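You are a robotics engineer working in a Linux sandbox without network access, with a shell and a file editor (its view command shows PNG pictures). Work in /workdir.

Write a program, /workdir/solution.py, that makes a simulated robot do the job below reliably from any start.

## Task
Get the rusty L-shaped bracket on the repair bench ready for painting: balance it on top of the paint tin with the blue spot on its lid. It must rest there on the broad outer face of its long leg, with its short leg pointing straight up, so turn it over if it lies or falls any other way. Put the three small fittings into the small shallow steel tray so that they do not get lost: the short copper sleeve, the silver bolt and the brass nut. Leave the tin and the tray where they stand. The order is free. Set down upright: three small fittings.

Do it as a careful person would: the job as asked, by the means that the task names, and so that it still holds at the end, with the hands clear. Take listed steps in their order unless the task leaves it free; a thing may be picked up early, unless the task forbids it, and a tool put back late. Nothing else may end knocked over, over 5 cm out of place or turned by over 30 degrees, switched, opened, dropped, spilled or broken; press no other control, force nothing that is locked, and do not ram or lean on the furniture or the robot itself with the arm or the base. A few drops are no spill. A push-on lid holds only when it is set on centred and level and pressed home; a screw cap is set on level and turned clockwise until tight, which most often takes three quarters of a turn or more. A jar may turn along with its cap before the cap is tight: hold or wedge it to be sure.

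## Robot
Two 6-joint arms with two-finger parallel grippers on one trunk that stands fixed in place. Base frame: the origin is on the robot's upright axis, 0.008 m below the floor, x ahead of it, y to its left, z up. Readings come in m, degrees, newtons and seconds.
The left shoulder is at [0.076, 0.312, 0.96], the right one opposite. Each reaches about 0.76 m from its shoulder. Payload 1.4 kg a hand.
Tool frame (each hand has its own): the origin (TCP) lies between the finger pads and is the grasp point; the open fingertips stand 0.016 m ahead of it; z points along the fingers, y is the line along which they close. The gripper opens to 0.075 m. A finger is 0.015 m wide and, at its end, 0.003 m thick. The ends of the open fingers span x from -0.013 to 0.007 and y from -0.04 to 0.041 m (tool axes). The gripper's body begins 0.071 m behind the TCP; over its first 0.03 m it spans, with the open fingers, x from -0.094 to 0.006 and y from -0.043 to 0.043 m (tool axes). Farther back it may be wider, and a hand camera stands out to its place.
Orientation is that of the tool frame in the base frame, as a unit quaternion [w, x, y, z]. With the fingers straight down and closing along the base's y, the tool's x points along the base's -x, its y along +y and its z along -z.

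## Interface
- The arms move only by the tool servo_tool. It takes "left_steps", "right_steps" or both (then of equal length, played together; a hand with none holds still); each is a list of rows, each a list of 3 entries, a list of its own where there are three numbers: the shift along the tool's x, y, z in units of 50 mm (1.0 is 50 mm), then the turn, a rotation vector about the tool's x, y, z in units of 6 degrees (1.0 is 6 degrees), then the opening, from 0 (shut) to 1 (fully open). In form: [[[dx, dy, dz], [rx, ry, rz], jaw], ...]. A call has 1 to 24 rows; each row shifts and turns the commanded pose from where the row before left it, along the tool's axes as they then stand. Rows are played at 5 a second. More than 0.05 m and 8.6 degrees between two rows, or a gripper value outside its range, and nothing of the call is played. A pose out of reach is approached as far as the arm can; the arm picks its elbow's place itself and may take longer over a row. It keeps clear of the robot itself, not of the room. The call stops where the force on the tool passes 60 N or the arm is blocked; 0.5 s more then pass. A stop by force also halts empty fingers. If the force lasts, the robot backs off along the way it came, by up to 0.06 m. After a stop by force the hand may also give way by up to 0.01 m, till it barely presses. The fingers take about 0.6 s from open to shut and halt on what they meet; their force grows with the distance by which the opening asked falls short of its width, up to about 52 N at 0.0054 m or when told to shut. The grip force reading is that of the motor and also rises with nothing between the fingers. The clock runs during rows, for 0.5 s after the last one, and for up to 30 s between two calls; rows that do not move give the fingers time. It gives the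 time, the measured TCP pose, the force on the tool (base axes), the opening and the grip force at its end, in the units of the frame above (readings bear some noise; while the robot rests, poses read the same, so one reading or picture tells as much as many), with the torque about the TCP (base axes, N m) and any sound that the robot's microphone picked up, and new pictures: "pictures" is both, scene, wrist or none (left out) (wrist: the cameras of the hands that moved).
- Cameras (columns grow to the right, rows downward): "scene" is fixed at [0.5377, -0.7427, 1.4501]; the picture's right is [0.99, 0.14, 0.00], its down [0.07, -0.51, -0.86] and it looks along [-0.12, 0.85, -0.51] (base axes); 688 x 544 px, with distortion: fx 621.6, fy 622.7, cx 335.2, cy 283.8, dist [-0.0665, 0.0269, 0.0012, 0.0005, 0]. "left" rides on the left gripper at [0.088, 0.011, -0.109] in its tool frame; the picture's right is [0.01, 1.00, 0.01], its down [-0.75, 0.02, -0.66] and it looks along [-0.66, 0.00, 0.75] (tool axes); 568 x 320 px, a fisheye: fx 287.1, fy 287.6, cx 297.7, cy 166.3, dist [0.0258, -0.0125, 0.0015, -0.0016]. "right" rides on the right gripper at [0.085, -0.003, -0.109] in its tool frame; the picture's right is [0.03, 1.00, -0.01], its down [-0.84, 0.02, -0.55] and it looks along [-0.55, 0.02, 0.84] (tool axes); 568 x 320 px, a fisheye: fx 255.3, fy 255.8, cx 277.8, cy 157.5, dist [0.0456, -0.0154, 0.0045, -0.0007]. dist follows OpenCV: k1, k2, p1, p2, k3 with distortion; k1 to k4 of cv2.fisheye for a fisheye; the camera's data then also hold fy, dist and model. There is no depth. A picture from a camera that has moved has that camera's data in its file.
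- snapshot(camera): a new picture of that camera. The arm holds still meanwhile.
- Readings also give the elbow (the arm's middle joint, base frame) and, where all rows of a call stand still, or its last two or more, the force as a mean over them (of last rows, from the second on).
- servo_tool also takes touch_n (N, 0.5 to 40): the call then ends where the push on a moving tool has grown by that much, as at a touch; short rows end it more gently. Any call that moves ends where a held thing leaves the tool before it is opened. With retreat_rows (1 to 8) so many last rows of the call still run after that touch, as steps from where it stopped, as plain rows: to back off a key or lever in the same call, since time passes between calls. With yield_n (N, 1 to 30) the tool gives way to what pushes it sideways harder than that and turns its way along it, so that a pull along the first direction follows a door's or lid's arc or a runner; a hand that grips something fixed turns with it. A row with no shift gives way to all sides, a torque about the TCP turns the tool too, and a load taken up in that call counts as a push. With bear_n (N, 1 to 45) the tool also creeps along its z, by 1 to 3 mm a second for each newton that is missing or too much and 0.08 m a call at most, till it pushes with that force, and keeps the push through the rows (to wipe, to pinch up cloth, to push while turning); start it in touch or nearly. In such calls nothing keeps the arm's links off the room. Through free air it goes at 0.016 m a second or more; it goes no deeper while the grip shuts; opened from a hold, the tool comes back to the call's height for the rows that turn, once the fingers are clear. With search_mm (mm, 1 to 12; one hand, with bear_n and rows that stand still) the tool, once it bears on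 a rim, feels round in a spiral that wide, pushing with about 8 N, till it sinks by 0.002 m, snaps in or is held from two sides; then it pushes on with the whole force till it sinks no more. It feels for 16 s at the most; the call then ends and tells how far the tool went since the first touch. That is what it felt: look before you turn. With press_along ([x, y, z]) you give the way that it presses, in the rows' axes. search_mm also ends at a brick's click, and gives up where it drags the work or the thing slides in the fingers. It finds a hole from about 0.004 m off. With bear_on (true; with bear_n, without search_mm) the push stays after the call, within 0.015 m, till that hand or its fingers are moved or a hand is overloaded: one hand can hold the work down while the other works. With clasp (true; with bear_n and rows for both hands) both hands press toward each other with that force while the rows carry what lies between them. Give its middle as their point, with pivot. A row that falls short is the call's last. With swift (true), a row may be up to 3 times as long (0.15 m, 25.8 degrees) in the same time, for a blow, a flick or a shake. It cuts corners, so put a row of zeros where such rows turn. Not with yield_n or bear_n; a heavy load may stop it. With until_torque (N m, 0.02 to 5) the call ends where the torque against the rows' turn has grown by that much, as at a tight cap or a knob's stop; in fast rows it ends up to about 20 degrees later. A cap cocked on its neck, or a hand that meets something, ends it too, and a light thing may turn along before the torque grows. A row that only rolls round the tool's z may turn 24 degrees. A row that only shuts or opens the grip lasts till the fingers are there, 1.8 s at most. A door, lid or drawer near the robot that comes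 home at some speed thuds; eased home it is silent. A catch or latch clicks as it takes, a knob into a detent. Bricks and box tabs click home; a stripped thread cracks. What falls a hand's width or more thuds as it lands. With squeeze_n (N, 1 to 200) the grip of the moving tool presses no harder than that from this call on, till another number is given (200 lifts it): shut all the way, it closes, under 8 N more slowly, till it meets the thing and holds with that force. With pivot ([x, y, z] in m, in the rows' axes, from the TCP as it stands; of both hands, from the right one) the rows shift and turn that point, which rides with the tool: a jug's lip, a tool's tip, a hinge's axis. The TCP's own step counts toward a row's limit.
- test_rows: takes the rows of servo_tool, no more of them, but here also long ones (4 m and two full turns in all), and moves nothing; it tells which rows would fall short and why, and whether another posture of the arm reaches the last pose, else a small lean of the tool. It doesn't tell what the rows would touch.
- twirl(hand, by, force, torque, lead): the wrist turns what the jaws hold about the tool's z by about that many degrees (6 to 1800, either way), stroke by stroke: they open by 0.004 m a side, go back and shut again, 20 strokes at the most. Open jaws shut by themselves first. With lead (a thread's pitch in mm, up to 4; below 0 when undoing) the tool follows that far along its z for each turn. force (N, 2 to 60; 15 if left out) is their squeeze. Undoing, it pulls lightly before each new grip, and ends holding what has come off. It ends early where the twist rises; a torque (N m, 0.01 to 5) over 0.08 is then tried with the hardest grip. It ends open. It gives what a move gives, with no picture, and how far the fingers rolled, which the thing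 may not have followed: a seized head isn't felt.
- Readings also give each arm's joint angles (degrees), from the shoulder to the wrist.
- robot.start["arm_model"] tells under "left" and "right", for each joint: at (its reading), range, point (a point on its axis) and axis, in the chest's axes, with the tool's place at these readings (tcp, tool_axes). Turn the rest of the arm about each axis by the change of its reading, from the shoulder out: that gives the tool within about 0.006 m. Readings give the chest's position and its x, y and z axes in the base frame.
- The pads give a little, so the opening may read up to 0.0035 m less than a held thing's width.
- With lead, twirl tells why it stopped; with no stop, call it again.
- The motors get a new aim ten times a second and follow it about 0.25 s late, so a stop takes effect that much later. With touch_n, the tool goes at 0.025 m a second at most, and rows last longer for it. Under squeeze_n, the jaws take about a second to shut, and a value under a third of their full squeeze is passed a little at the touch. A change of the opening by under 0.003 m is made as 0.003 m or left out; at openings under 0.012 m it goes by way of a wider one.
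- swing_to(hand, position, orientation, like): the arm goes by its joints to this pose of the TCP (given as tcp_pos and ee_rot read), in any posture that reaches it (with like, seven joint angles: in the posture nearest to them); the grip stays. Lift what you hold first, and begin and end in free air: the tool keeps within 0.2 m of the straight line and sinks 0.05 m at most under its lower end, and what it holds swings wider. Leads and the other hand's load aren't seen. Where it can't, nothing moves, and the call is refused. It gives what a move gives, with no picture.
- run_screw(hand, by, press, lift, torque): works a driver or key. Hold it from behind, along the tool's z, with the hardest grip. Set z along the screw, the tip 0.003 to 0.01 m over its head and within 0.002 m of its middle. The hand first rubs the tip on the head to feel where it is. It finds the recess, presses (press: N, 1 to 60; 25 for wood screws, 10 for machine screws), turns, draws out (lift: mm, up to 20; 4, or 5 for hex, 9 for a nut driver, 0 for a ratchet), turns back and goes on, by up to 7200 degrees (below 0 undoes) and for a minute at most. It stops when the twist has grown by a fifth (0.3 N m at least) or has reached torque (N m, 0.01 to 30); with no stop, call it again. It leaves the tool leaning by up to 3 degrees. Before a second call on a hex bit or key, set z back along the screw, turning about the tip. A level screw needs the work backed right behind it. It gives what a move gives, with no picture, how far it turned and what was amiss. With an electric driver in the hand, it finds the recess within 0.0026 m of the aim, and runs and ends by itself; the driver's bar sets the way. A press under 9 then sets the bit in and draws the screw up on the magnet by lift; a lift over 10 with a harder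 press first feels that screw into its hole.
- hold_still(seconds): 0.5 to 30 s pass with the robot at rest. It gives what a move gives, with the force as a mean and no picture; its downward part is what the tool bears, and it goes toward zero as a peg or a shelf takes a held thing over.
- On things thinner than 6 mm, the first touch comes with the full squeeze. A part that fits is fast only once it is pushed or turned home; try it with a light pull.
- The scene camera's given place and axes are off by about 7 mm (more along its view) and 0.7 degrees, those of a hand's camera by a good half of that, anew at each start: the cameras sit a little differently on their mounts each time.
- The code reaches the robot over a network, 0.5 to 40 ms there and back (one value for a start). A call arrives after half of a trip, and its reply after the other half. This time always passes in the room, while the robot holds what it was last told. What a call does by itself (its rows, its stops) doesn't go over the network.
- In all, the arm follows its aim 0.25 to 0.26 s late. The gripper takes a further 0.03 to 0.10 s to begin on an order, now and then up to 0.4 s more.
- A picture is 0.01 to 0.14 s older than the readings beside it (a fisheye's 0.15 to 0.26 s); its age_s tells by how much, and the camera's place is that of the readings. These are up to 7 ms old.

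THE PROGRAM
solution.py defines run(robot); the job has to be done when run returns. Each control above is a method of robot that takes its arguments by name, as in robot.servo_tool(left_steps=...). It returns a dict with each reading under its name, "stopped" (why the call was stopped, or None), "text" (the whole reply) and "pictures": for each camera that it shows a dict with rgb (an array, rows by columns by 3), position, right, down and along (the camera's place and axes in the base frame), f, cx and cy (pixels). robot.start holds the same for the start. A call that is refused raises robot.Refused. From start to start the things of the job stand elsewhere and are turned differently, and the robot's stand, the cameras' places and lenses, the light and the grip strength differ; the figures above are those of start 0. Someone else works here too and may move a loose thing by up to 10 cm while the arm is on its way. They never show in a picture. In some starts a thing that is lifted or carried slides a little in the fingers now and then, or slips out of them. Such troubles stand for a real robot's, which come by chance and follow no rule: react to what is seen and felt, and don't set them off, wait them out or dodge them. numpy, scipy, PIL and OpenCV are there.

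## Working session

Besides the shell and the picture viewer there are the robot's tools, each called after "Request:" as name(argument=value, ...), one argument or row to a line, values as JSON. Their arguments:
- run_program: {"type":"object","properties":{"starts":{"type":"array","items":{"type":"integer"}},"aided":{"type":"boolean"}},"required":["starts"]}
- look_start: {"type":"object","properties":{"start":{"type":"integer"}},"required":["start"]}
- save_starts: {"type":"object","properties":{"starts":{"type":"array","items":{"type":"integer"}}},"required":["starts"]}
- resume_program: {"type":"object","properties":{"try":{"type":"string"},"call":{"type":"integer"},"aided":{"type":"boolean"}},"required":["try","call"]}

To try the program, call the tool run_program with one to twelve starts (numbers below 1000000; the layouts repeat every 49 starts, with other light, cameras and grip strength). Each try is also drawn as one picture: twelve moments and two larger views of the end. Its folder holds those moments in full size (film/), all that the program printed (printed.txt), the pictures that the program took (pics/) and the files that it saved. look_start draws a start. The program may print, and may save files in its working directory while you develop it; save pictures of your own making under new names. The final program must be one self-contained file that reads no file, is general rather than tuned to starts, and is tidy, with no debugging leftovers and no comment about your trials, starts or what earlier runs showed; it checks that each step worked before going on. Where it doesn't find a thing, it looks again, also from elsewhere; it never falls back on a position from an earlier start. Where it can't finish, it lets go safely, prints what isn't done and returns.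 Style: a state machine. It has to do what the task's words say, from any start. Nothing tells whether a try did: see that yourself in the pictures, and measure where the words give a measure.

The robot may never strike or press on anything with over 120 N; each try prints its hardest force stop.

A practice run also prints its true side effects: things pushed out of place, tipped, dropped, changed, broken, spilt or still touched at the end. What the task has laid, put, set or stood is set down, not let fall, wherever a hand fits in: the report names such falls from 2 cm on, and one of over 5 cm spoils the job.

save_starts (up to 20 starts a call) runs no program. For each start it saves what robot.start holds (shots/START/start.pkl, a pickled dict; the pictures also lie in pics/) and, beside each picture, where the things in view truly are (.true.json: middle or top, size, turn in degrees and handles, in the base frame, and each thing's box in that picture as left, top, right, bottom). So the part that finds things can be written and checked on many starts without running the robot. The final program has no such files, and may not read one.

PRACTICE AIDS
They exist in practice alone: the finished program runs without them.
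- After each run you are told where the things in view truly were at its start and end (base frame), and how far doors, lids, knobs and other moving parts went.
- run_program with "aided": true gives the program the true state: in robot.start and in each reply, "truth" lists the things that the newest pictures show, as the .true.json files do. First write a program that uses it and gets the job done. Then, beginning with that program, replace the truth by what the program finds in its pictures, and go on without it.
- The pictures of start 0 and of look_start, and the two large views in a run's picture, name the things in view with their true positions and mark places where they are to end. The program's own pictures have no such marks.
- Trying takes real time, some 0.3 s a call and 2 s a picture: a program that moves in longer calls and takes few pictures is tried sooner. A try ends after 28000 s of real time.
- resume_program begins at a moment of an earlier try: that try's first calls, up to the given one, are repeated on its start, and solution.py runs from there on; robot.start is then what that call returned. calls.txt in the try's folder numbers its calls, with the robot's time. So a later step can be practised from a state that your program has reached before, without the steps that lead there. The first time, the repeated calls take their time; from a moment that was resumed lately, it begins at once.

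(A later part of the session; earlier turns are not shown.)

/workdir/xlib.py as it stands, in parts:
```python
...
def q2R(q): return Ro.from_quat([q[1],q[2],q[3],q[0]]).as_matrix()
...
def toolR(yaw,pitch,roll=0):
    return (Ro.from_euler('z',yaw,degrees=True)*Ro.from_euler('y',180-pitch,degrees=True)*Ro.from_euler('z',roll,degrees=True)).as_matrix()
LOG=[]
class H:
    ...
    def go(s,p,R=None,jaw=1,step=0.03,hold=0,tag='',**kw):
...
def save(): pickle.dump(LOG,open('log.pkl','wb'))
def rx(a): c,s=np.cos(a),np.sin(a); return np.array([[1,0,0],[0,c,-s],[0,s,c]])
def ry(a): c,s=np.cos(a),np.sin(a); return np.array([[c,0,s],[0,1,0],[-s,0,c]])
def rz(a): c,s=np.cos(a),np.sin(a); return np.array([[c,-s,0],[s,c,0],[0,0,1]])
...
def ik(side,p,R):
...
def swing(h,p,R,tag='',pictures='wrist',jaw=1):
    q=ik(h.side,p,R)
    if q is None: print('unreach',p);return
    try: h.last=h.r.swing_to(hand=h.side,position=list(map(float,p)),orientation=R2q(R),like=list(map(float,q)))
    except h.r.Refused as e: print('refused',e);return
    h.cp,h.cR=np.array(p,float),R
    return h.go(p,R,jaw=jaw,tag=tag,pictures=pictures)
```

View /workdir/v/b.png

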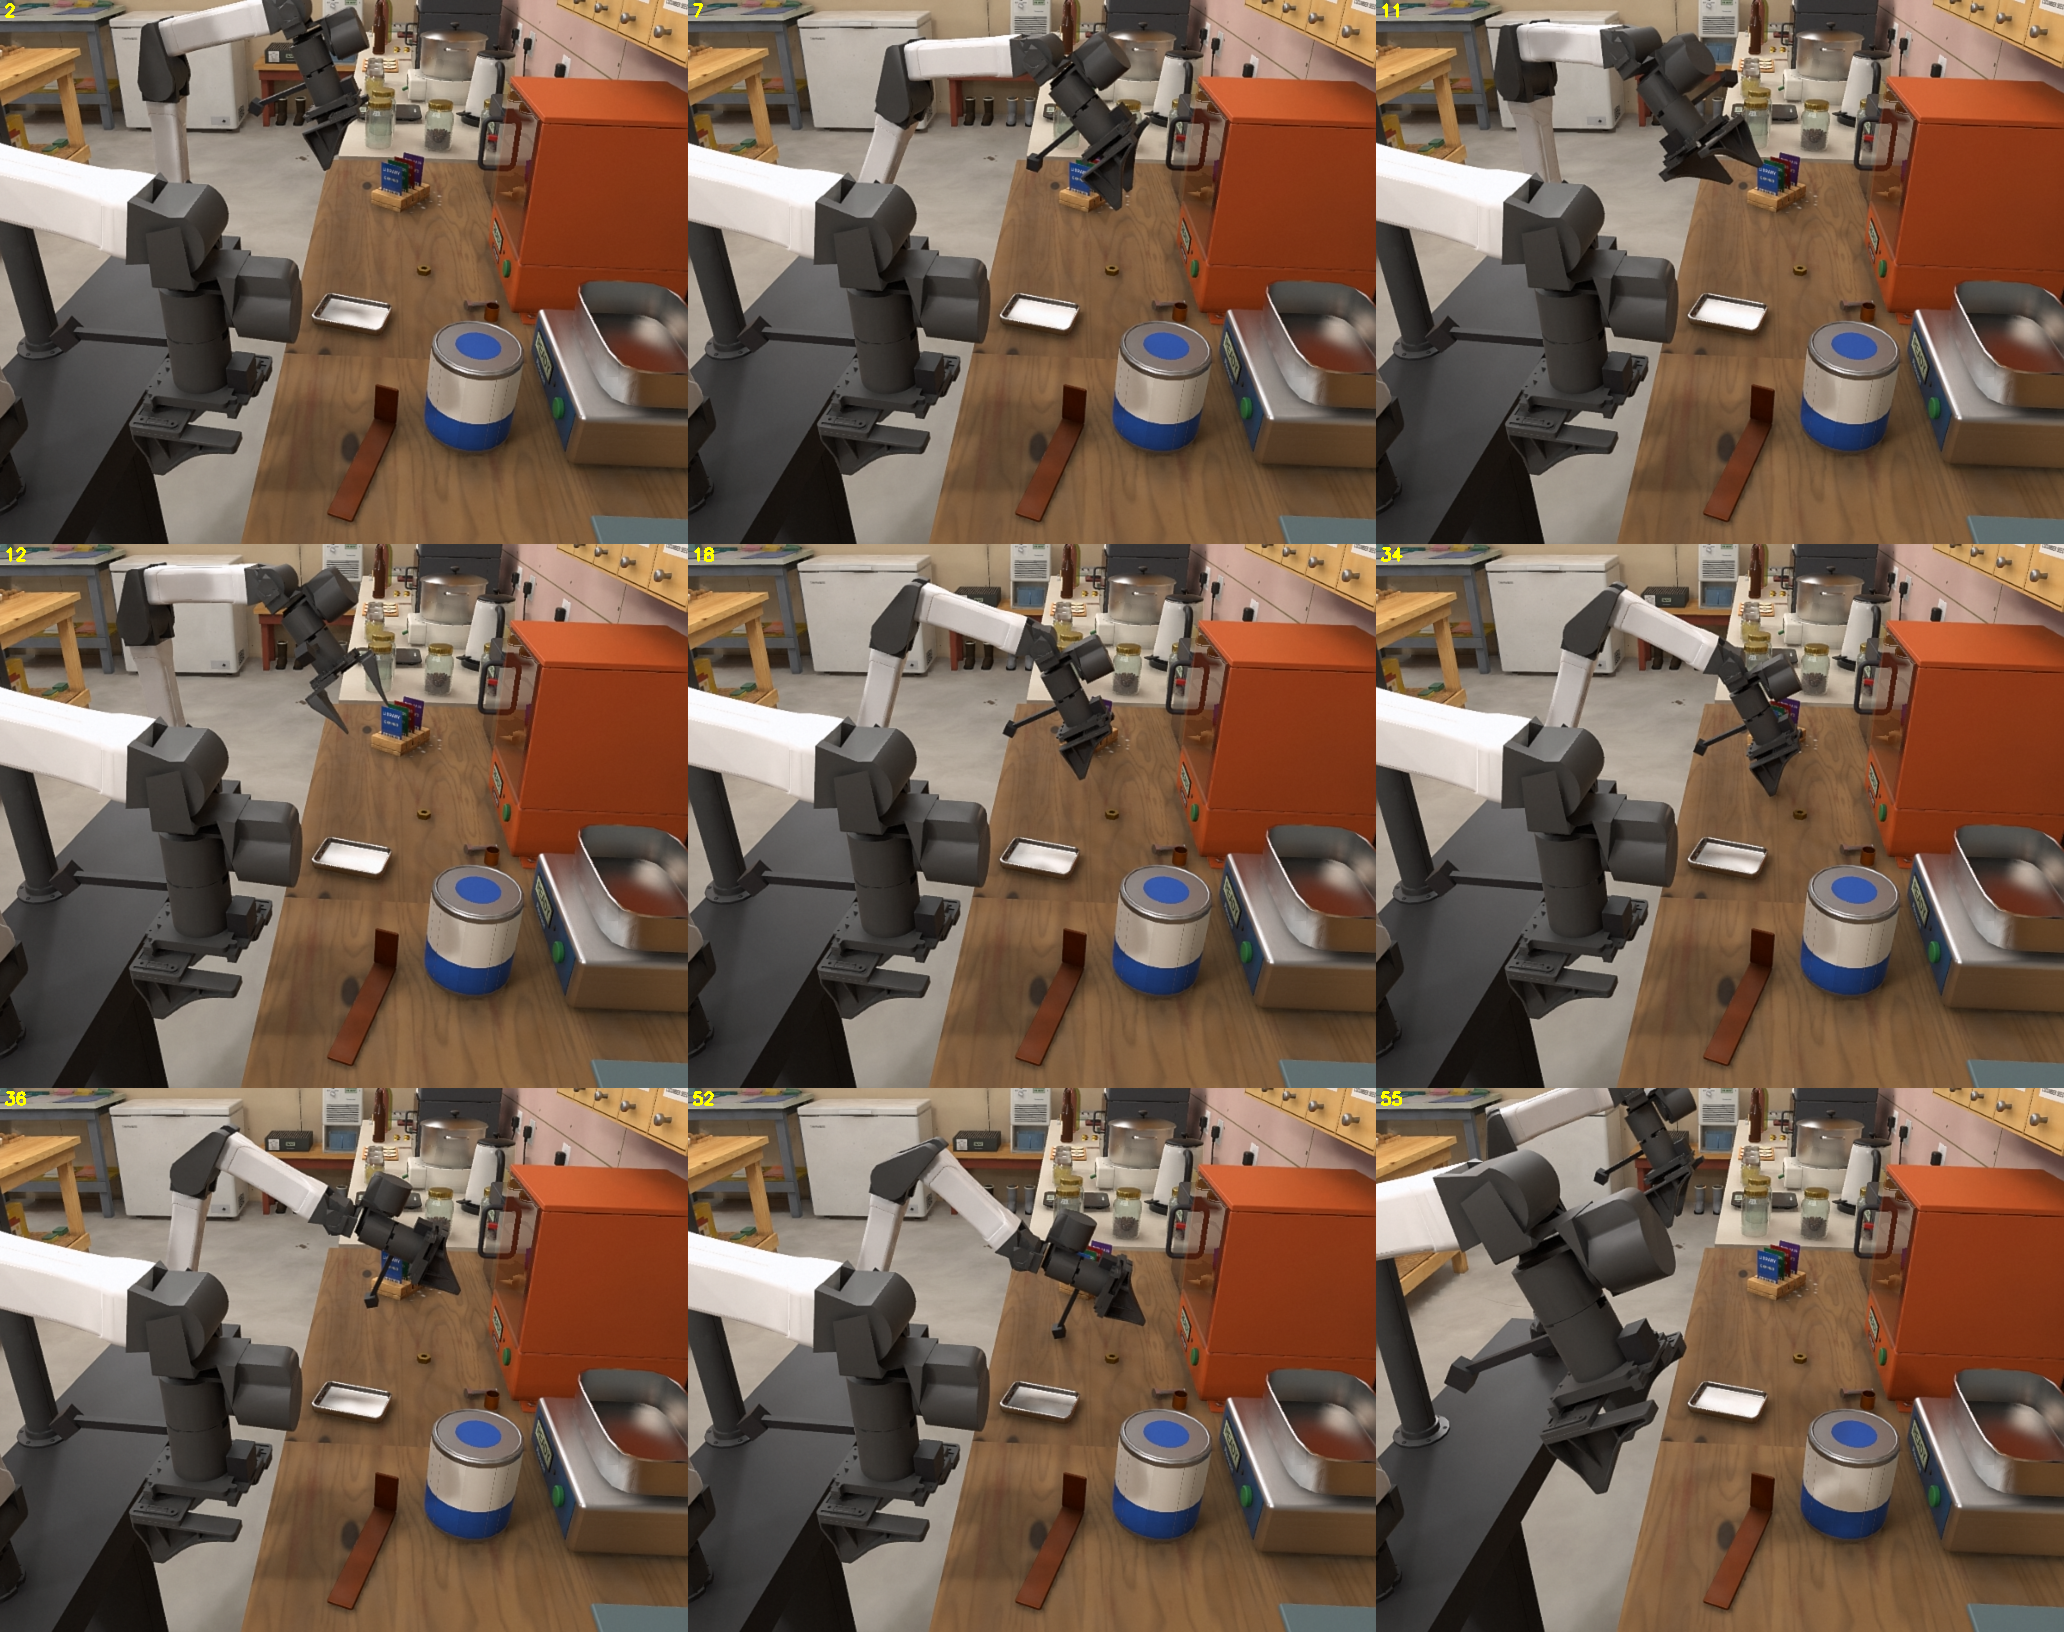

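```bash
cd /workdir; cat > xba.py <<'E'
from xlib import *
import cv2,sys
from scipy.optimize import least_squares
from scipy.sparse import lil_matrix
def Kof(p): return np.array([[p['f'],0,p['cx']],[0,p['fy'],p['cy']],[0,0,1.]])
def bearings(p,uv):
    uv=np.asarray(uv,float).reshape(-1,2)
    if p['model']=='fisheye':
        m=(uv-[p['cx'],p['cy']])/[p['f'],p['fy']];td=np.linalg.norm(m,axis=1);t=td.copy();k=p['dist']
        for _ in range(8): t=td/(1+k[0]*t**2+k[1]*t**4+k[2]*t**6+k[3]*t**8)
        return np.c_[m/np.maximum(td,1e-9)[:,None]*np.sin(t)[:,None],np.cos(t)]
    m=cv2.undistortPoints(uv[:,None],Kof(p),np.array(p['dist'],float))[:,0];b=np.c_[m,np.ones(len(m))];return b/np.linalg.norm(b,axis=1)[:,None]
def projc(p,X):
    X=np.asarray(X,float).reshape(-1,3)
    if p['model']=='fisheye':
        r=np.hypot(X[:,0],X[:,1]);t=np.arctan2(r,X[:,2]);k=p['dist'];td=t*(1+k[0]*t**2+k[1]*t**4+k[2]*t**6+k[3]*t**8)
        return X[:,:2]*(td/np.maximum(r,1e-9))[:,None]*[p['f'],p['fy']]+[p['cx'],p['cy']]
    return cv2.projectPoints(X,np.zeros(3),np.zeros(3),Kof(p),np.array(p['dist'],float))[0][:,0]
def camR(p):
    U,_,V=np.linalg.svd(np.c_[p['right'],p['down'],p['along']]);return U@V
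def load(run):
    L=pickle.load(open(run+'/log.pkl','rb'));V=[]
    for i,d in enumerate(L):
        for c,p in d['pictures'].items():
            if c!='scene': V.append(dict(i=i,side=c,pic=p,R=camR(p),t=np.array(p['position']),q=np.array(d[c+'_joint angles']),tp=np.array(d[c+'_tcp_pos']),tR=q2R(d[c+'_ee_rot']),F=d[c+'_ft_force'],w=d[c+'_grip_width'],tag=d['tag']))
    return L,V
def tracks(V):
    sift=cv2.SIFT_create(1500,contrastThreshold=0.015,enable_precise_upscale=True)
    for v in V:
        g=cv2.cvtColor(v['pic']['rgb'],cv2.COLOR_RGB2GRAY)
        k,d=sift.detectAndCompute(g,None);v['uv']=np.array([x.pt for x in k]);d=np.sqrt(d/d.sum(1,keepdims=True));v['d']=d;v['b']=bearings(v['pic'],v['uv'])
    par={}
    def find(a):
        while par.setdefault(a,a)!=a: a=par[a]
        return a
    for a in range(len(V)):
        for b in range(a):
            A,B=V[a],V[b];S=A['d']@B['d'].T;j=S.argmax(1);s1=S.max(1);S2=S.copy();S2[np.arange(len(j)),j]=-1
            ok=(np.sqrt(np.maximum(1-s1,0))<0.78*np.sqrt(1-S2.max(1)))&(S.argmax(0)[j]==np.arange(len(j)))
            i=np.where(ok)[0];j=j[ok]
            if A['side']==B['side']:
                k=np.linalg.norm(A['uv'][i]-B['uv'][j],axis=1)>2;i,j=i[k],j[k]
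            k=(A['b'][i,2]>0.3)&(B['b'][j,2]>0.3);i,j=i[k],j[k]
            if len(i)<15: continue
            E,m=cv2.findEssentialMat(A['b'][i,:2]/A['b'][i,2:],B['b'][j,:2]/B['b'][j,2:],np.eye(3),cv2.RANSAC,0.999,0.004)
            if m is None or m.sum()<15: continue
            for x,y in zip(i[m[:,0]>0],j[m[:,0]>0]): par[find((a,x))]=find((b,y))
    T={}
    for k in list(par): T.setdefault(find(k),[]).append(k)
    return [t for t in T.values() if len(t)>=3 and len({a for a,_ in t})==len(t)]
def skew(v):
    S=np.zeros(v.shape[:-1]+(3,3));S[...,0,1]=-v[...,2];S[...,0,2]=v[...,1];S[...,1,0]=v[...,2];S[...,1,2]=-v[...,0];S[...,2,0]=-v[...,1];S[...,2,1]=v[...,0];return S
def ba(V,T,posefn,sig,iters=25,x=None):
    vi=np.array([a for t in T for a,_ in t]);pi=np.array([k for k,t in enumerate(T) for _ in t]);b=np.array([V[a]['b'][j] for t in T for a,j in t])
    x=np.zeros(len(sig)) if x is None else x.copy();R,t=posefn(x);n=len(T);m=len(V)
    d=np.einsum('nij,nj->ni',R[vi],b);P=np.eye(3)-d[:,:,None]*d[:,None,:]
    A=np.zeros((n,3,3));c=np.zeros((n,3));np.add.at(A,pi,P+1e-3*np.eye(3));np.add.at(c,pi,np.einsum('nij,nj->ni',P,t[vi])+1e-3*(t[vi]+0.8*d));X=np.linalg.solve(A,c[...,None])[...,0]
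    for it in range(iters):
        R,t=posefn(x);D=np.zeros((m,6,len(x)))
        for k in range(len(x)):
            y=x.copy();y[k]+=1e-5;R2,t2=posefn(y);D[:,:3,k]=Ro.from_matrix(R2@R.transpose(0,2,1)).as_rotvec()/1e-5;D[:,3:,k]=(t2-t)/1e-5
        D=D.reshape(m*6,-1)
        d=np.einsum('nij,nj->ni',R[vi],b);u=X[pi]-t[vi];l=np.linalg.norm(u,axis=1);u/=l[:,None];r=(u-d)*270
        e=np.linalg.norm(r,axis=1);cc=max(0.7,20*0.7**it);w=1/(1+(e/cc)**2)/max(0.4,cc/2)**2
        JX=(np.eye(3)-u[:,:,None]*u[:,None,:])*270/l[:,None,None];JC=np.concatenate([skew(d)*270,-JX],2)
        U=np.zeros((m,6,6));np.add.at(U,vi,np.einsum('n,nij,nik->njk',w,JC,JC));gc=np.zeros((m,6));np.add.at(gc,vi,np.einsum('n,nij,ni->nj',w,JC,r))
        Vv=np.zeros((n,3,3))+np.eye(3)*1;np.add.at(Vv,pi,np.einsum('n,nij,nik->njk',w,JX,JX));gx=np.zeros((n,3));np.add.at(gx,pi,np.einsum('n,nij,ni->nj',w,JX,r))
        W=np.zeros((n,m,6,3));W[pi,vi]=np.einsum('n,nij,nik->njk',w,JC,JX);W=W.reshape(n,m*6,3);Vi=np.linalg.inv(Vv);Y=W@Vi
        from scipy.linalg import block_diag
        S=block_diag(*U)-np.tensordot(Y,W,([0,2],[0,2]));g=gc.ravel()-np.einsum('nij,nj->i',Y,gx)
        Hh=D.T@S@D+np.diag(1/sig**2)
        dx=-np.linalg.solve(Hh,D.T@g+x/sig**2);x+=dx
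        dX=-np.einsum('nij,nj->ni',Vi,gx+np.einsum('nij,i->nj',W,D@dx));X+=dX*np.minimum(1,0.3/np.maximum(np.linalg.norm(dX,axis=1),1e-9))[:,None]
    print('obs',len(e),'median px %.3f'%np.median(e),'inl<1 %.2f'%(e<1).mean())
    return x,X,(vi,pi,e),np.sqrt(np.diag(np.linalg.inv(Hh)))
def freefn(V):
    R0=np.array([v['R'] for v in V]);t0=np.array([v['t'] for v in V])
    def f(x):
        x=x.reshape(-1,6);return Ro.from_rotvec(x[:,:3]).as_matrix()@R0,t0+x[:,3:]
    return f,np.tile([0.06]*3+[0.006]*3,len(V))
if __name__=='__main__':
    np.set_printoptions(suppress=True,precision=1,linewidth=150)
    L,V=load(sys.argv[1]);T=tracks(V);print(len(T))
    f,sig=freefn(V);x,X,(vi,pi,e),sd=ba(V,T,f,sig);R,t=f(x)
    for k,v in enumerate(V):
        dR=R[k]@v['R'].T;tp=t[k]+dR@(v['tp']-v['t'])
        print(v['i'],v['side'][0],(vi==k).sum(),v['q'][[0,1,3,4,5,6]].round(),'rot(tool)',np.degrees(v['tR'].T@x[6*k:6*k+3]),'dcam',x[6*k+3:6*k+6]*1000,'dtcp',(tp-v['tp'])*1000)
    pickle.dump((V,T,R,t,X),open(sys.argv[1]+'/ba.pkl','wb'))
E
time python3 xba.py runs/005_start0
```

```text
954
obs 4624 median px 0.253 inl<1 0.87
0 r 9 [  0.   8. 118.  54.  90.  -0.] rot(tool) [-0.1 -0.7  0.9] dcam [-0.7 -0.9  0.5] dtcp [ 0.7 -2.1  1.6]
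0 l 27 [-36.   1.  91.  88.  91. -36.] rot(tool) [ 1.4 -0.8  0.6] dcam [-8.9 -4.4 -5.5] dtcp [-7.4 -8.  -3.9]
2 l 202 [ 0.  2. 75. 78. 90. -0.] rot(tool) [0.1 0.4 0.8] dcam [-2.2 -1.6 -1.8] dtcp [-2.8 -3.  -2.8]
3 l 188 [19.  7. 70. 79. 98. 17.] rot(tool) [-0.3  0.8  1. ] dcam [ 0.7 -0.2 -2.1] dtcp [-0.3 -1.2 -3.9]
4 l 159 [27. 32. 39. 83. 93.  7.] rot(tool) [-0.3  1.   1. ] dcam [ 6.2 -0.1 -3.4] dtcp [ 4.7 -0.5 -5.8]
5 l 211 [14. 30. 46. 76. 97. 12.] rot(tool) [-0.3  1.   1.2] dcam [ 0.9  3.9 -2.4] dtcp [-0.2  2.8 -4.8]
6 l 199 [-0. 26. 52. 73. 90.  0.] rot(tool) [-0.1  0.7  0.9] dcam [-2.1  3.1 -1.5] dtcp [-2.9  1.9 -3.3]
7 l 204 [12. 26. 59. 51. 91.  1.] rot(tool) [-0.3  0.9  1.6] dcam [ 2.7  2.9 -1. ] dtcp [ 2.   1.1 -3.3]
8 l 217 [17. -5. 90. 50. 95.  5.] rot(tool) [-0.5  0.7  1.6] dcam [ 3.2 -0.5 -0.7] dtcp [ 2.6 -1.9 -2.8]
9 l 147 [ 20.  18.  62.  75.  94. -36.] rot(tool) [0.9 0.7 1. ] dcam [ 6.  -4.5 -1.3] dtcp [ 3.1 -5.4 -3.5]
10 l 137 [10. 17. 64. 74. 90. 44.] rot(tool) [-0.8  0.3  1.2] dcam [-5.7  1.3 -5.7] dtcp [-5.9  0.5 -6.3]
11 l 84 [ 24.  -3.  91.  54.  99. -99.] rot(tool) [ 1.9 -0.3  1.5] dcam [  5.5 -17.4  -2. ] dtcp [  1.  -14.8  -4.8]
12 l 55 [  8.  -5.  92.  53.  89. 108.] rot(tool) [-0.9 -1.3  1.5] dcam [ -8.1  -7.6 -12.7] dtcp [ -8.9  -5.2 -11.3]
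13 l 249 [ 8. 12. 70. 67. 89. -1.] rot(tool) [-0.1  0.6  0.9] dcam [ 0.7  0.1 -1.8] dtcp [-0.2 -1.  -3.3]
14 l 154 [ 8. 20. 78. 52. 89. -2.] rot(tool) [0.  0.7 1.2] dcam [ 1.   1.3 -1.1] dtcp [-0.1 -0.5 -2.9]
15 l 149 [ 7. 24. 80. 40. 88. -2.] rot(tool) [-0.   0.7  1.3] dcam [ 0.9  2.6 -1. ] dtcp [-0.1  0.9 -2.8]
16 l 144 [15. 34. 69. 32. 90.  0.] rot(tool) [-0.3  1.   1.5] dcam [ 4.1  5.8 -1. ] dtcp [ 3.3  4.3 -3.6]
17 l 86 [28. 18. 86. 45. 89. -1.] rot(tool) [-0.2  1.   1. ] dcam [ 6.9 -0.4 -2.9] dtcp [ 5.4 -0.8 -5.4]
18 l 95 [-4. 18. 90. 42. 88. -3.] rot(tool) [0.1 0.4 1.1] dcam [-2.3  2.4 -1.1] dtcp [-2.9  0.3 -2.2]
34 l 87 [-4. 20. 96. 33. 88. -4.] rot(tool) [0.1 0.5 1.1] dcam [-2.6  2.4  0.8] dtcp [-3.2  0.5 -0.4]
36 l 68 [ -0.  14. 105.  -9.  89.  -0.] rot(tool) [-0.4  0.8  2.2] dcam [-0.3  7.8  4.6] dtcp [0.2 5.3 2.3]
52 l 81 [  0.  20. 114. -24.  90.  -0.] rot(tool) [-0.5  0.7  2.2] dcam [-0.9  8.1  6.5] dtcp [-0.4  5.6  4.5]
54 l 132 [-27. -11.  83.  81.  77. -24.] rot(tool) [ 0.4 -0.1  0.7] dcam [-3.6 -5.1 -0.3] dtcp [-3.6 -6.8 -0.2]
55 r 166 [ 0.  3. 75. 78. 90. -0.] rot(tool) [-0.5  0.   1.3] dcam [3.6 1.6 2.6] dtcp [3.6 0.6 2.6]
56 r 190 [19.  7. 70. 79. 98. 17.] rot(tool) [-0.3 -0.2  1.3] dcam [1.2 0.4 3.6] dtcp [ 1.5 -1.   4.1]
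57 r 166 [28. 33. 38. 84. 94.  7.] rot(tool) [-0.  -0.1  1.2] dcam [-3.9  1.8  4.8] dtcp [-3.1  0.2  5. ]
58 r 189 [14. 30. 45. 76. 97. 12.] rot(tool) [-0.3  0.   1.4] dcam [0.1 3.9 3.5] dtcp [0.1 2.4 3.5]
59 r 136 [-0. 26. 52. 73. 90.  0.] rot(tool) [-0.4  0.2  1.5] dcam [2.3 3.3 2.8] dtcp [2.1 1.9 2.4]
60 r 110 [12. 26. 59. 51. 91.  1.] rot(tool) [-0.7  0.2  1.6] dcam [-3.   4.3  2.6] dtcp [-2.9  3.3  2.3]
61 r 172 [17. -5. 91. 50. 95.  5.] rot(tool) [-0.6 -0.1  1.7] dcam [-2.5  0.6  2.2] dtcp [-2.2 -0.7  2.5]
62 r 106 [10. 16. 65. 74. 90. 45.] rot(tool) [-0.2  0.1  1.1] dcam [3.8 0.8 5.6] dtcp [ 3.1 -0.1  5. ]
63 r 99 [ 20.  18.  62.  75.  94. -36.] rot(tool) [-0.2 -0.1  1.4] dcam [-5.4 -0.1  2.7] dtcp [-4.1 -0.8  3.5]
64 r 76 [  8.  -5.  92.  53.  89. 108.] rot(tool) [0.3 0.5 1.5] dcam [ 4.2 -7.7  8.2] dtcp [ 2.4 -6.2  6.1]
65 r 32 [ 24.  -4.  91.  54.  99. -99.] rot(tool) [ 0.3 -0.3  1.5] dcam [-8.  -8.  -2.6] dtcp [-6.7 -6.2 -0.7]
66 r 98 [-27. -11.  83.  80.  77. -24.] rot(tool) [-0.9  0.2  1.5] dcam [ 6.2 -0.2  0.7] dtcp [ 6.1 -0.7  0.4]
real	0m27.190s
user	0m50.403s
sys	0m0.295s
```

```bash
cd /workdir; cat > xfit.py <<'E'
from xba import *
np.set_printoptions(suppress=True,precision=2,linewidth=170)
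def chain(side,q):
    "joint points, axes (base) for nominal readings"
    sg=-1 if side=='left' else 1
    q=np.radians(q);Z=rz(sg*q[0]);ez=np.array([0,0,1.])
    p0=np.array([0.06,-sg*0.3,0.96]);p1=p0+Z@[0.02,0,0];p2=p1+Z@ry(q[1])@ez*0.264;p3=p2+Z@ry(q[1]+q[3])@[-0.06,0,0.245]
    R=Z@ry(q[1]+q[3]+q[4]);p4=p3+R@ez*0.0738;R5=R@rx(sg*(q[5]-np.pi/2));R6=R5@rz(sg*q[6])
    P=np.array([p0,p1,p2,p3,p4,p4]);A=np.array([ez,Z[:,1],Z[:,1],Z[:,1],R[:,0],R5[:,2]])
    F=np.array([np.eye(3),Z,Z@ry(q[1]),Z@ry(q[1]+q[3]),R,R5])
    com=[(1,1.2,(p1+p2)/2),(2,0.85,(p2+p3)/2),(3,0.46,p4-R[:,0]*0.05),(4,0.35,p4),(5,0.6,p4+R6@[0,0,0.07])]
    tau=np.array([sum(A[j]@np.cross(c-P[j],[0,0,-9.81*m]) for k,m,c in com if k>=j) for j in range(6)])
    return P,A,F,tau,R6,np.array([sg*q[0],q[1],q[3],q[4],sg*(q[5]-np.pi/2),sg*q[6]])
def tw(a,p,t): return np.r_[a,np.cross(a,t-p)]
def basis(v,terms):
    P,A,F,tau,R6,q=chain(v['side'],v['q']);t=v['t'];B=[];S=[];N=[]
    def add(n,b,s): B.append(b);S.append(s);N.append(n)
    for j in range(6):
        if 'off' in terms: add(f'off{j}',tw(A[j],P[j],t),0.03)
        if 'flex' in terms and 0<j<5: add(f'flex{j}',tw(A[j],P[j],t)*tau[j],0.005 if j<3 else 0.03)
        if 'gain' in terms: add(f'gain{j}',tw(A[j],P[j],t)*(q[j]-[0,.3,1.3,1,0,0][j]),0.02)
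        if 'bl' in terms:
            Fv=np.array(v['F']);tq=A[j]@(np.cross(v['tp']-P[j],Fv)+v['M'])
            add(f'bl{j}',tw(A[j],P[j],t)*np.tanh(tq/[.3,.3,.3,.05,.05,.03][j]),0.005)
        if 'geo' in terms:
            for k in range(3):
                if abs(F[j][:,k]@A[j])<0.9: add(f'tilt{j}{k}',tw(F[j][:,k],P[j],t),0.01)
        if 'len' in terms:
            for k in range(3): add(f'len{j}{k}',np.r_[0,0,0,F[j][:,k]],0.002)
    if 'rollg' in terms:
        add('rgx',tw(A[5],P[5],t)*R6[2,0],0.03);add('rgy',tw(A[5],P[5],t)*R6[2,1],0.03)
    for k in range(3): add(f'mr{k}',np.r_[R6[:,k],0,0,0],0.007)
    for k in range(3): add(f'mt{k}',np.r_[0,0,0,R6[:,k]],0.003)
    return np.array(B).T,np.array(S),N
def kinfn(V,terms):
    Bs=[basis(v,terms) for v in V];n=len(Bs[0][1]);D=np.zeros((len(V),6,2*n))
    for k,v in enumerate(V):
        o=0 if v['side']=='left' else n;D[k,:,o:o+n]=Bs[k][0]
    f0,_=freefn(V)
    return (lambda x:f0((D@x).ravel())),np.tile(Bs[0][1],2),Bs[0][2]
if __name__=='__main__':
    V,T,R,t,X=pickle.load(open(sys.argv[1]+'/ba.pkl','rb'))
    L=pickle.load(open(sys.argv[1]+'/log.pkl','rb'))
    for v in V: v['M']=np.array(L[v['i']][v['side']+'_moment'])
    for terms in sys.argv[2:]:
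        print(terms,end=' ');f,sig,N=kinfn(V,terms.split(','));x,X,_,sd=ba(V,T,f,sig,18)
        n=len(N)
        for o in (0,n): print('   ',' '.join(f"{N[k]}={x[o+k]*(1000 if N[k][:2] in('mt','le') else 57.3):.2f}" for k in range(n) if abs(x[o+k])>2*sd[o+k]))
E
OMP_NUM_THREADS=1 python3 xfit.py runs/005_start0 none off off,flex off,flex,rollg off,gain off,geo off,bl off,flex,rollg,gain,geo,bl,len
```

```text
none obs 4624 median px 0.727 inl<1 0.60
    mr0=1.12 mr1=-0.19 mr2=2.04 mt0=-2.77 mt1=17.14 mt2=9.04
    mr0=0.25 mr1=-0.22 mr2=2.00 mt0=0.75 mt1=9.44 mt2=-8.26
off obs 4624 median px 0.482 inl<1 0.75
    off0=0.50 off1=0.80 off2=0.22 off3=0.44 off4=1.14 off5=2.36 mr0=0.28 mr1=-0.65 mt0=-1.39 mt1=6.43 mt2=10.47
    off1=0.79 off2=0.23 off3=-0.22 off4=0.73 off5=2.32 mr0=-0.04 mr1=-0.21 mt0=1.52 mt1=3.42 mt2=-6.61
off,flex obs 4624 median px 0.449 inl<1 0.77
    off0=0.65 off1=-0.19 flex1=0.06 flex2=0.12 off3=0.35 flex3=0.49 off4=1.14 flex4=1.39 off5=2.32 mr0=0.26 mr1=-0.55 mt0=-1.94 mt1=6.26 mt2=15.16
    off0=0.19 off1=-0.18 flex1=0.05 off2=1.26 off3=-0.96 flex3=0.61 off4=0.73 off5=2.34 mr0=-0.03 mr1=-0.13 mt0=0.86 mt1=3.50 mt2=-2.09
off,flex,rollg obs 4624 median px 0.434 inl<1 0.77
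    off0=0.70 off1=-0.22 flex1=0.07 flex2=0.15 off3=0.44 flex3=0.47 off4=1.15 flex4=1.53 off5=2.34 rgy=-0.46 mr0=0.24 mr1=-0.50 mt0=-2.60 mt1=6.26 mt2=14.67
    off0=0.22 flex1=0.06 off2=0.68 off3=-0.68 flex3=0.53 off4=0.76 off5=2.37 rgy=-0.44 mr0=-0.04 mr1=-0.06 mt1=3.44 mt2=-2.54
off,gain obs 4624 median px 0.453 inl<1 0.77
    off0=0.69 off1=-0.38 off2=1.93 gain2=-0.68 gain3=-0.43 off4=1.12 gain4=-0.13 off5=2.35 mr0=0.31 mr1=-0.66 mt0=-2.58 mt1=6.27 mt2=11.90
    off0=0.55 gain0=-0.11 gain1=-0.13 off2=0.92 gain2=-0.57 gain3=-0.66 off4=0.75 off5=2.36 gain5=-0.08 mr0=-0.04 mr1=-0.13 mt1=3.44 mt2=-3.13
off,geo obs 4624 median px 0.468 inl<1 0.76
    off0=-1.00 off1=0.90 tilt10=-0.17 tilt12=1.69 off2=0.24 tilt20=0.17 tilt22=0.17 off3=1.54 tilt30=0.36 tilt32=-0.03 off4=1.15 tilt41=-1.71 tilt42=-0.33 off5=2.64 tilt51=0.42 mr0=0.22 mr1=-0.51 mt0=-2.45 mt1=6.02 mt2=10.55
    tilt01=-0.67 off1=1.08 tilt10=-0.20 off2=0.33 tilt20=0.06 tilt30=-0.13 tilt41=-1.40 tilt42=0.23 off5=2.20 tilt51=0.65 mr0=-0.05 mr1=-0.17 mt0=0.99 mt1=3.46 mt2=-6.60
off,bl obs 4624 median px 0.424 inl<1 0.79
    off0=0.62 bl0=0.05 off1=0.86 bl2=0.04 off3=0.64 bl3=-0.11 off4=1.24 bl4=0.10 off5=2.53 bl5=-0.08 mr0=0.26 mr1=-0.69 mt0=-1.35 mt1=5.39 mt2=11.19
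    off0=0.06 bl0=0.07 off1=0.84 off2=0.23 bl2=-0.06 off3=-0.29 bl3=0.05 off4=0.71 bl4=-0.02 off5=2.28 bl5=0.04 mr1=-0.13 mt0=0.81 mt1=3.36 mt2=-6.66
off,flex,rollg,gain,geo,bl,len obs 4624 median px 0.354 inl<1 0.82
    bl0=0.06 tilt10=-0.42 flex2=0.19 bl2=0.02 tilt20=0.12 bl3=-0.05 tilt30=0.18 tilt32=0.07 bl4=0.11 tilt42=0.59 off5=2.32 gain5=0.25 bl5=-0.07 tilt51=-0.45 len51=-3.18 rgy=-1.00 mr0=0.35 mr1=-0.56 mt0=-2.65 mt1=5.80 mt2=7.32
    gain0=0.13 bl0=0.07 tilt00=0.83 bl1=0.05 tilt10=-0.36 bl2=-0.08 tilt20=0.25 tilt22=-0.13 flex3=0.69 bl3=0.07 flex4=3.85 bl4=0.02 tilt42=0.47 off5=1.87 gain5=0.42 bl5=0.06 len51=3.55 rgx=-0.15 rgy=-1.40 mr0=-0.05 mr1=-0.12 mt1=3.35
```

```bash
cd /workdir; ls -l --time-style=full-iso runs/005_start0 | cut -c30-
cat > xtruth.py <<'E'
from xba import *
import json
def truth(s):
    T={}
    for c in ['left','right','scene']:
        for x in json.load(open(f'shots/{s}/pics/000_{c}.true.json'))['things']:
            if 'centre' in x: T[x['name']]=x
            elif x['name'] not in T: T[x['name']]=dict(x,centre=x['top'])
    return T
REF={}
def benchframe(T):
    z=T['bedroom paint tin']['foot_top_z'][0]
    pts=[(np.array(T[k]['centre'][:2]),REF[k][:2]) for k in REF if k in T]
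    yaw=None
    for k,o in (('wire wheel',90),('paint shaker start button',0),('ultrasonic cleaner start button',0),('wire wheel switch',-90)):
        if k in T: yaw=np.arctan2(T[k]['axis'][1],T[k]['axis'][0])+np.radians(o)
    if len(pts)>1:
        a=np.array([p[0] for p in pts])@[1,1j];b=np.array([p[1] for p in pts])@[1,1j]
        if np.abs(b-b.mean()).max()>0.12: yaw=np.angle(((a-a.mean())*np.conj(b-b.mean())).sum())
    if yaw is None: return None
    R=rz(yaw);o=np.mean([a-R[:2,:2]@b for a,b in pts],0)
    return np.r_[o,z],R
_R=rz(np.radians(4.0))
for k,c in {'paint shaker start button':[0.694,0.186,0.958],'wire wheel':[0.638,-0.505,1.058],'wire wheel switch':[0.562,-0.657,0.953],'paint shaker door':[0.686,0.259,1.113],'shredder switch':[0.688,0.556,1.066]}.items():
    REF[k]=_R.T@(np.array(c)-[0.694,0.186,0.908])
REF['ultrasonic cleaner start button']=np.array([0.008,-0.33,0.04])
def scenecam(s):
    d=pickle.load(open(f'shots/{s}/start.pkl','rb'));p=d['pictures']['scene'];R0=camR(p);t0=p['position']
    th=[x for x in json.load(open(f'shots/{s}/pics/000_scene.true.json'))['things'] if x.get('tilt')==0 and 'box' in x]
    C=np.array([[a,b,c] for a in(-.5,.5) for b in(-.5,.5) for c in(-.5,.5)])
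    def f(x):
        R=Ro.from_rotvec(x[:3]).as_matrix()@R0;r=[x[:3]/0.012,x[3:]/0.007]
        for o in th:
            uv=projc(p,((C*o['size'])@rz(np.radians(o['yaw'])).T+o['centre']-t0-x[3:])@R);r.append((np.r_[uv.min(0),uv.max(0)]-o['box'])/0.5)
        return np.concatenate(r)
    r=least_squares(f,np.zeros(6),loss='soft_l1');x=r.x
    return d,p,Ro.from_rotvec(x[:3]).as_matrix()@R0,t0+x[3:],x,np.median(np.abs(r.fun[6:]))*.5
if __name__=='__main__':
    np.set_printoptions(suppress=True,precision=3,linewidth=170)
    print(REF)
    import collections;A=collections.defaultdict(list)
    for s in range(60):
        T=truth(s);b=benchframe(T)
        if b is None: continue
        for k,x in T.items(): A[k].append(b[1].T@(np.array(x['centre'])-b[0]))
        A['robot'].append(b[1].T@(-b[0]))
    for k,v in A.items(): print(k,len(v),np.min(v,0),np.max(v,0))
    for s in range(6): print(scenecam(s)[4:])
E
python3 xtruth.py
```

```text
0504 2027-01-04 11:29:37.297918518 +0000 ba.pkl
1843 1970-01-01 00:00:00.000000000 +0000 calls.txt
4096 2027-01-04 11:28:31.273915734 +0000 film
7169 1970-01-01 00:00:00.000000000 +0000 film.png
4334 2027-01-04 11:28:22.857915379 +0000 log.pkl
4096 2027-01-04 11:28:22.835158689 +0000 pics
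9869 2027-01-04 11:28:22.857915379 +0000 printed.txt
5755 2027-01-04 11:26:15.323174756 +0000 solution.py
{'paint shaker start button': array([0.  , 0.  , 0.05]), 'wire wheel': array([-0.104, -0.685,  0.15 ]), 'wire wheel switch': array([-0.19 , -0.832,  0.045]), 'paint shaker door': array([-0.003,  0.073,  0.205]), 'shredder switch': array([0.02 , 0.37 , 0.158]), 'ultrasonic cleaner start button': array([ 0.008, -0.33 ,  0.04 ])}
rusty bracket 52 [-0.312 -0.674  0.03 ] [-0.003 -0.156  0.03 ]
bedroom paint tin 52 [-0.278 -0.462  0.061] [-0.056 -0.04   0.061]
large bolt 52 [-0.293 -0.338  0.006] [0.021 0.251 0.006]
drip tray 52 [-0.3   -0.272  0.003] [-0.069  0.188  0.007]
large brass nut 52 [-0.334 -0.262  0.004] [-0.051  0.313  0.006]
large coupling 52 [-0.255 -0.309  0.011] [-0.006  0.309  0.014]
expired card 50 [-0.273  0.343  0.053] [-0.099  0.508  0.053]
card stand 49 [-0.255  0.361  0.015] [-0.123  0.495  0.015]
wire wheel 47 [-0.105 -0.686  0.15 ] [-0.103 -0.685  0.151]
wire wheel switch 39 [-0.191 -0.832  0.044] [-0.19  -0.83   0.045]
robot 52 [-0.804 -0.338 -0.909] [-0.667  0.091 -0.89 ]
paint shaker start button 21 [-0.001 -0.001  0.05 ] [0.   0.   0.05]
paint shaker door 16 [-0.003  0.073  0.205] [-0.002  0.074  0.205]
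shredder switch 9 [0.019 0.369 0.158] [0.02  0.37  0.158]
ultrasonic cleaner start button 13 [ 0.008 -0.331  0.04 ] [ 0.01 -0.33  0.04]
lid 2 [-0.218  0.85   0.104] [-0.156  0.85   0.104]
empty jar 2 [-0.218  0.85   0.044] [-0.156  0.85   0.044]
(array([-0.011,  0.01 ,  0.004,  0.009, -0.012,  0.033]), np.float64(0.9406031758231563))
(array([ 0.191, -0.004,  0.015, -0.016, -0.021,  0.232]), np.float64(2.5921340258645387))
(array([-0.007,  0.009, -0.014, -0.005, -0.035,  0.033]), np.float64(1.0209092661305306))
(array([-0.001, -0.005,  0.006,  0.001, -0.009,  0.004]), np.float64(0.9428468617013976))
(array([0.002, 0.014, 0.003, 0.017, 0.018, 0.016]), np.float64(0.9603367196545491))
(array([-0.011, -0.016,  0.013, -0.031,  0.015,  0.006]), np.float64(1.623481713875563))
```

```bash
cd /workdir
cat > x1.py <<'E'
def run(robot):
    LOG.append(dict(robot.start,tag='start'))
    L=H(robot,'left');Rr=H(robot,'right')
    for h in (L,Rr):
        if h.p[2]<1: h.go([h.p[0],h.p[1],1.01],tag='up')
    for h,sg in ((L,1),(Rr,-1)):
        for az,r,z,pit,roll in [(25,0.28,1.10,25,0),(-5,0.30,1.13,33,0),(-35,0.34,1.10,25,0),(-40,0.40,1.13,38,100),(-10,0.38,1.13,36,100),(20,0.36,1.13,38,70),(-10,0.38,1.13,36,-100),(-40,0.40,1.13,38,-80)]:
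            a=np.radians(az*sg)
            swing(h,[0.06+r*np.cos(a),0.3*sg+r*np.sin(a),z],toolR(az*sg,pit,roll*sg),'v')
        swing(h,[0.33,0.35*sg,1.10],toolR(10*sg,25),'park',pictures=None)
    save()
E
cat xlib.py x1.py | sed 's/^        print(tag.*/        if s.last["stopped"]: print(s.last["stopped"])/' > solution.py; python3 - <<'E'
from xlib import *
for side,sg in (('left',1),('right',-1)):
    for az,r,z,pit,roll in [(25,0.28,1.10,25,0),(-5,0.30,1.13,33,0),(-35,0.34,1.10,25,0),(-40,0.40,1.13,38,100),(-10,0.38,1.13,36,100),(20,0.36,1.13,38,70),(-10,0.38,1.13,36,-100),(-40,0.40,1.13,38,-80)]:
        a=np.radians(az*sg);q=ik(side,[0.06+r*np.cos(a),0.3*sg+r*np.sin(a),z],toolR(az*sg,pit,roll*sg));print(None if q is None else q.round())
E
```

```text
[-25.  -6.   0.  83.  78.  90.  -0.]
[ 5. -6.  0. 78. 75. 90.  0.]
[35.  7.  0. 69. 78. 90. -0.]
[ 48.  -1.   0.  84.  60.  95. -93.]
[ 19.  -4.   0.  85.  63.  95. -93.]
[-11.  -5.   0.  84.  63.  95. -63.]
[ 1. -4.  0. 85. 63. 85. 93.]
[32.  2.  0. 78. 62. 85. 74.]
[-25.  -6.   0.  83.  78.  90.  -0.]
[ 5. -6.  0. 78. 75. 90.  0.]
[35.  7.  0. 69. 78. 90. -0.]
[ 48.  -1.   0.  84.  60.  95. -93.]
[ 19.  -4.   0.  85.  63.  95. -93.]
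[-11.  -5.   0.  84.  63.  95. -63.]
[ 1. -4.  0. 85. 63. 85. 93.]
[32.  2.  0. 78. 62. 85. 74.]
```

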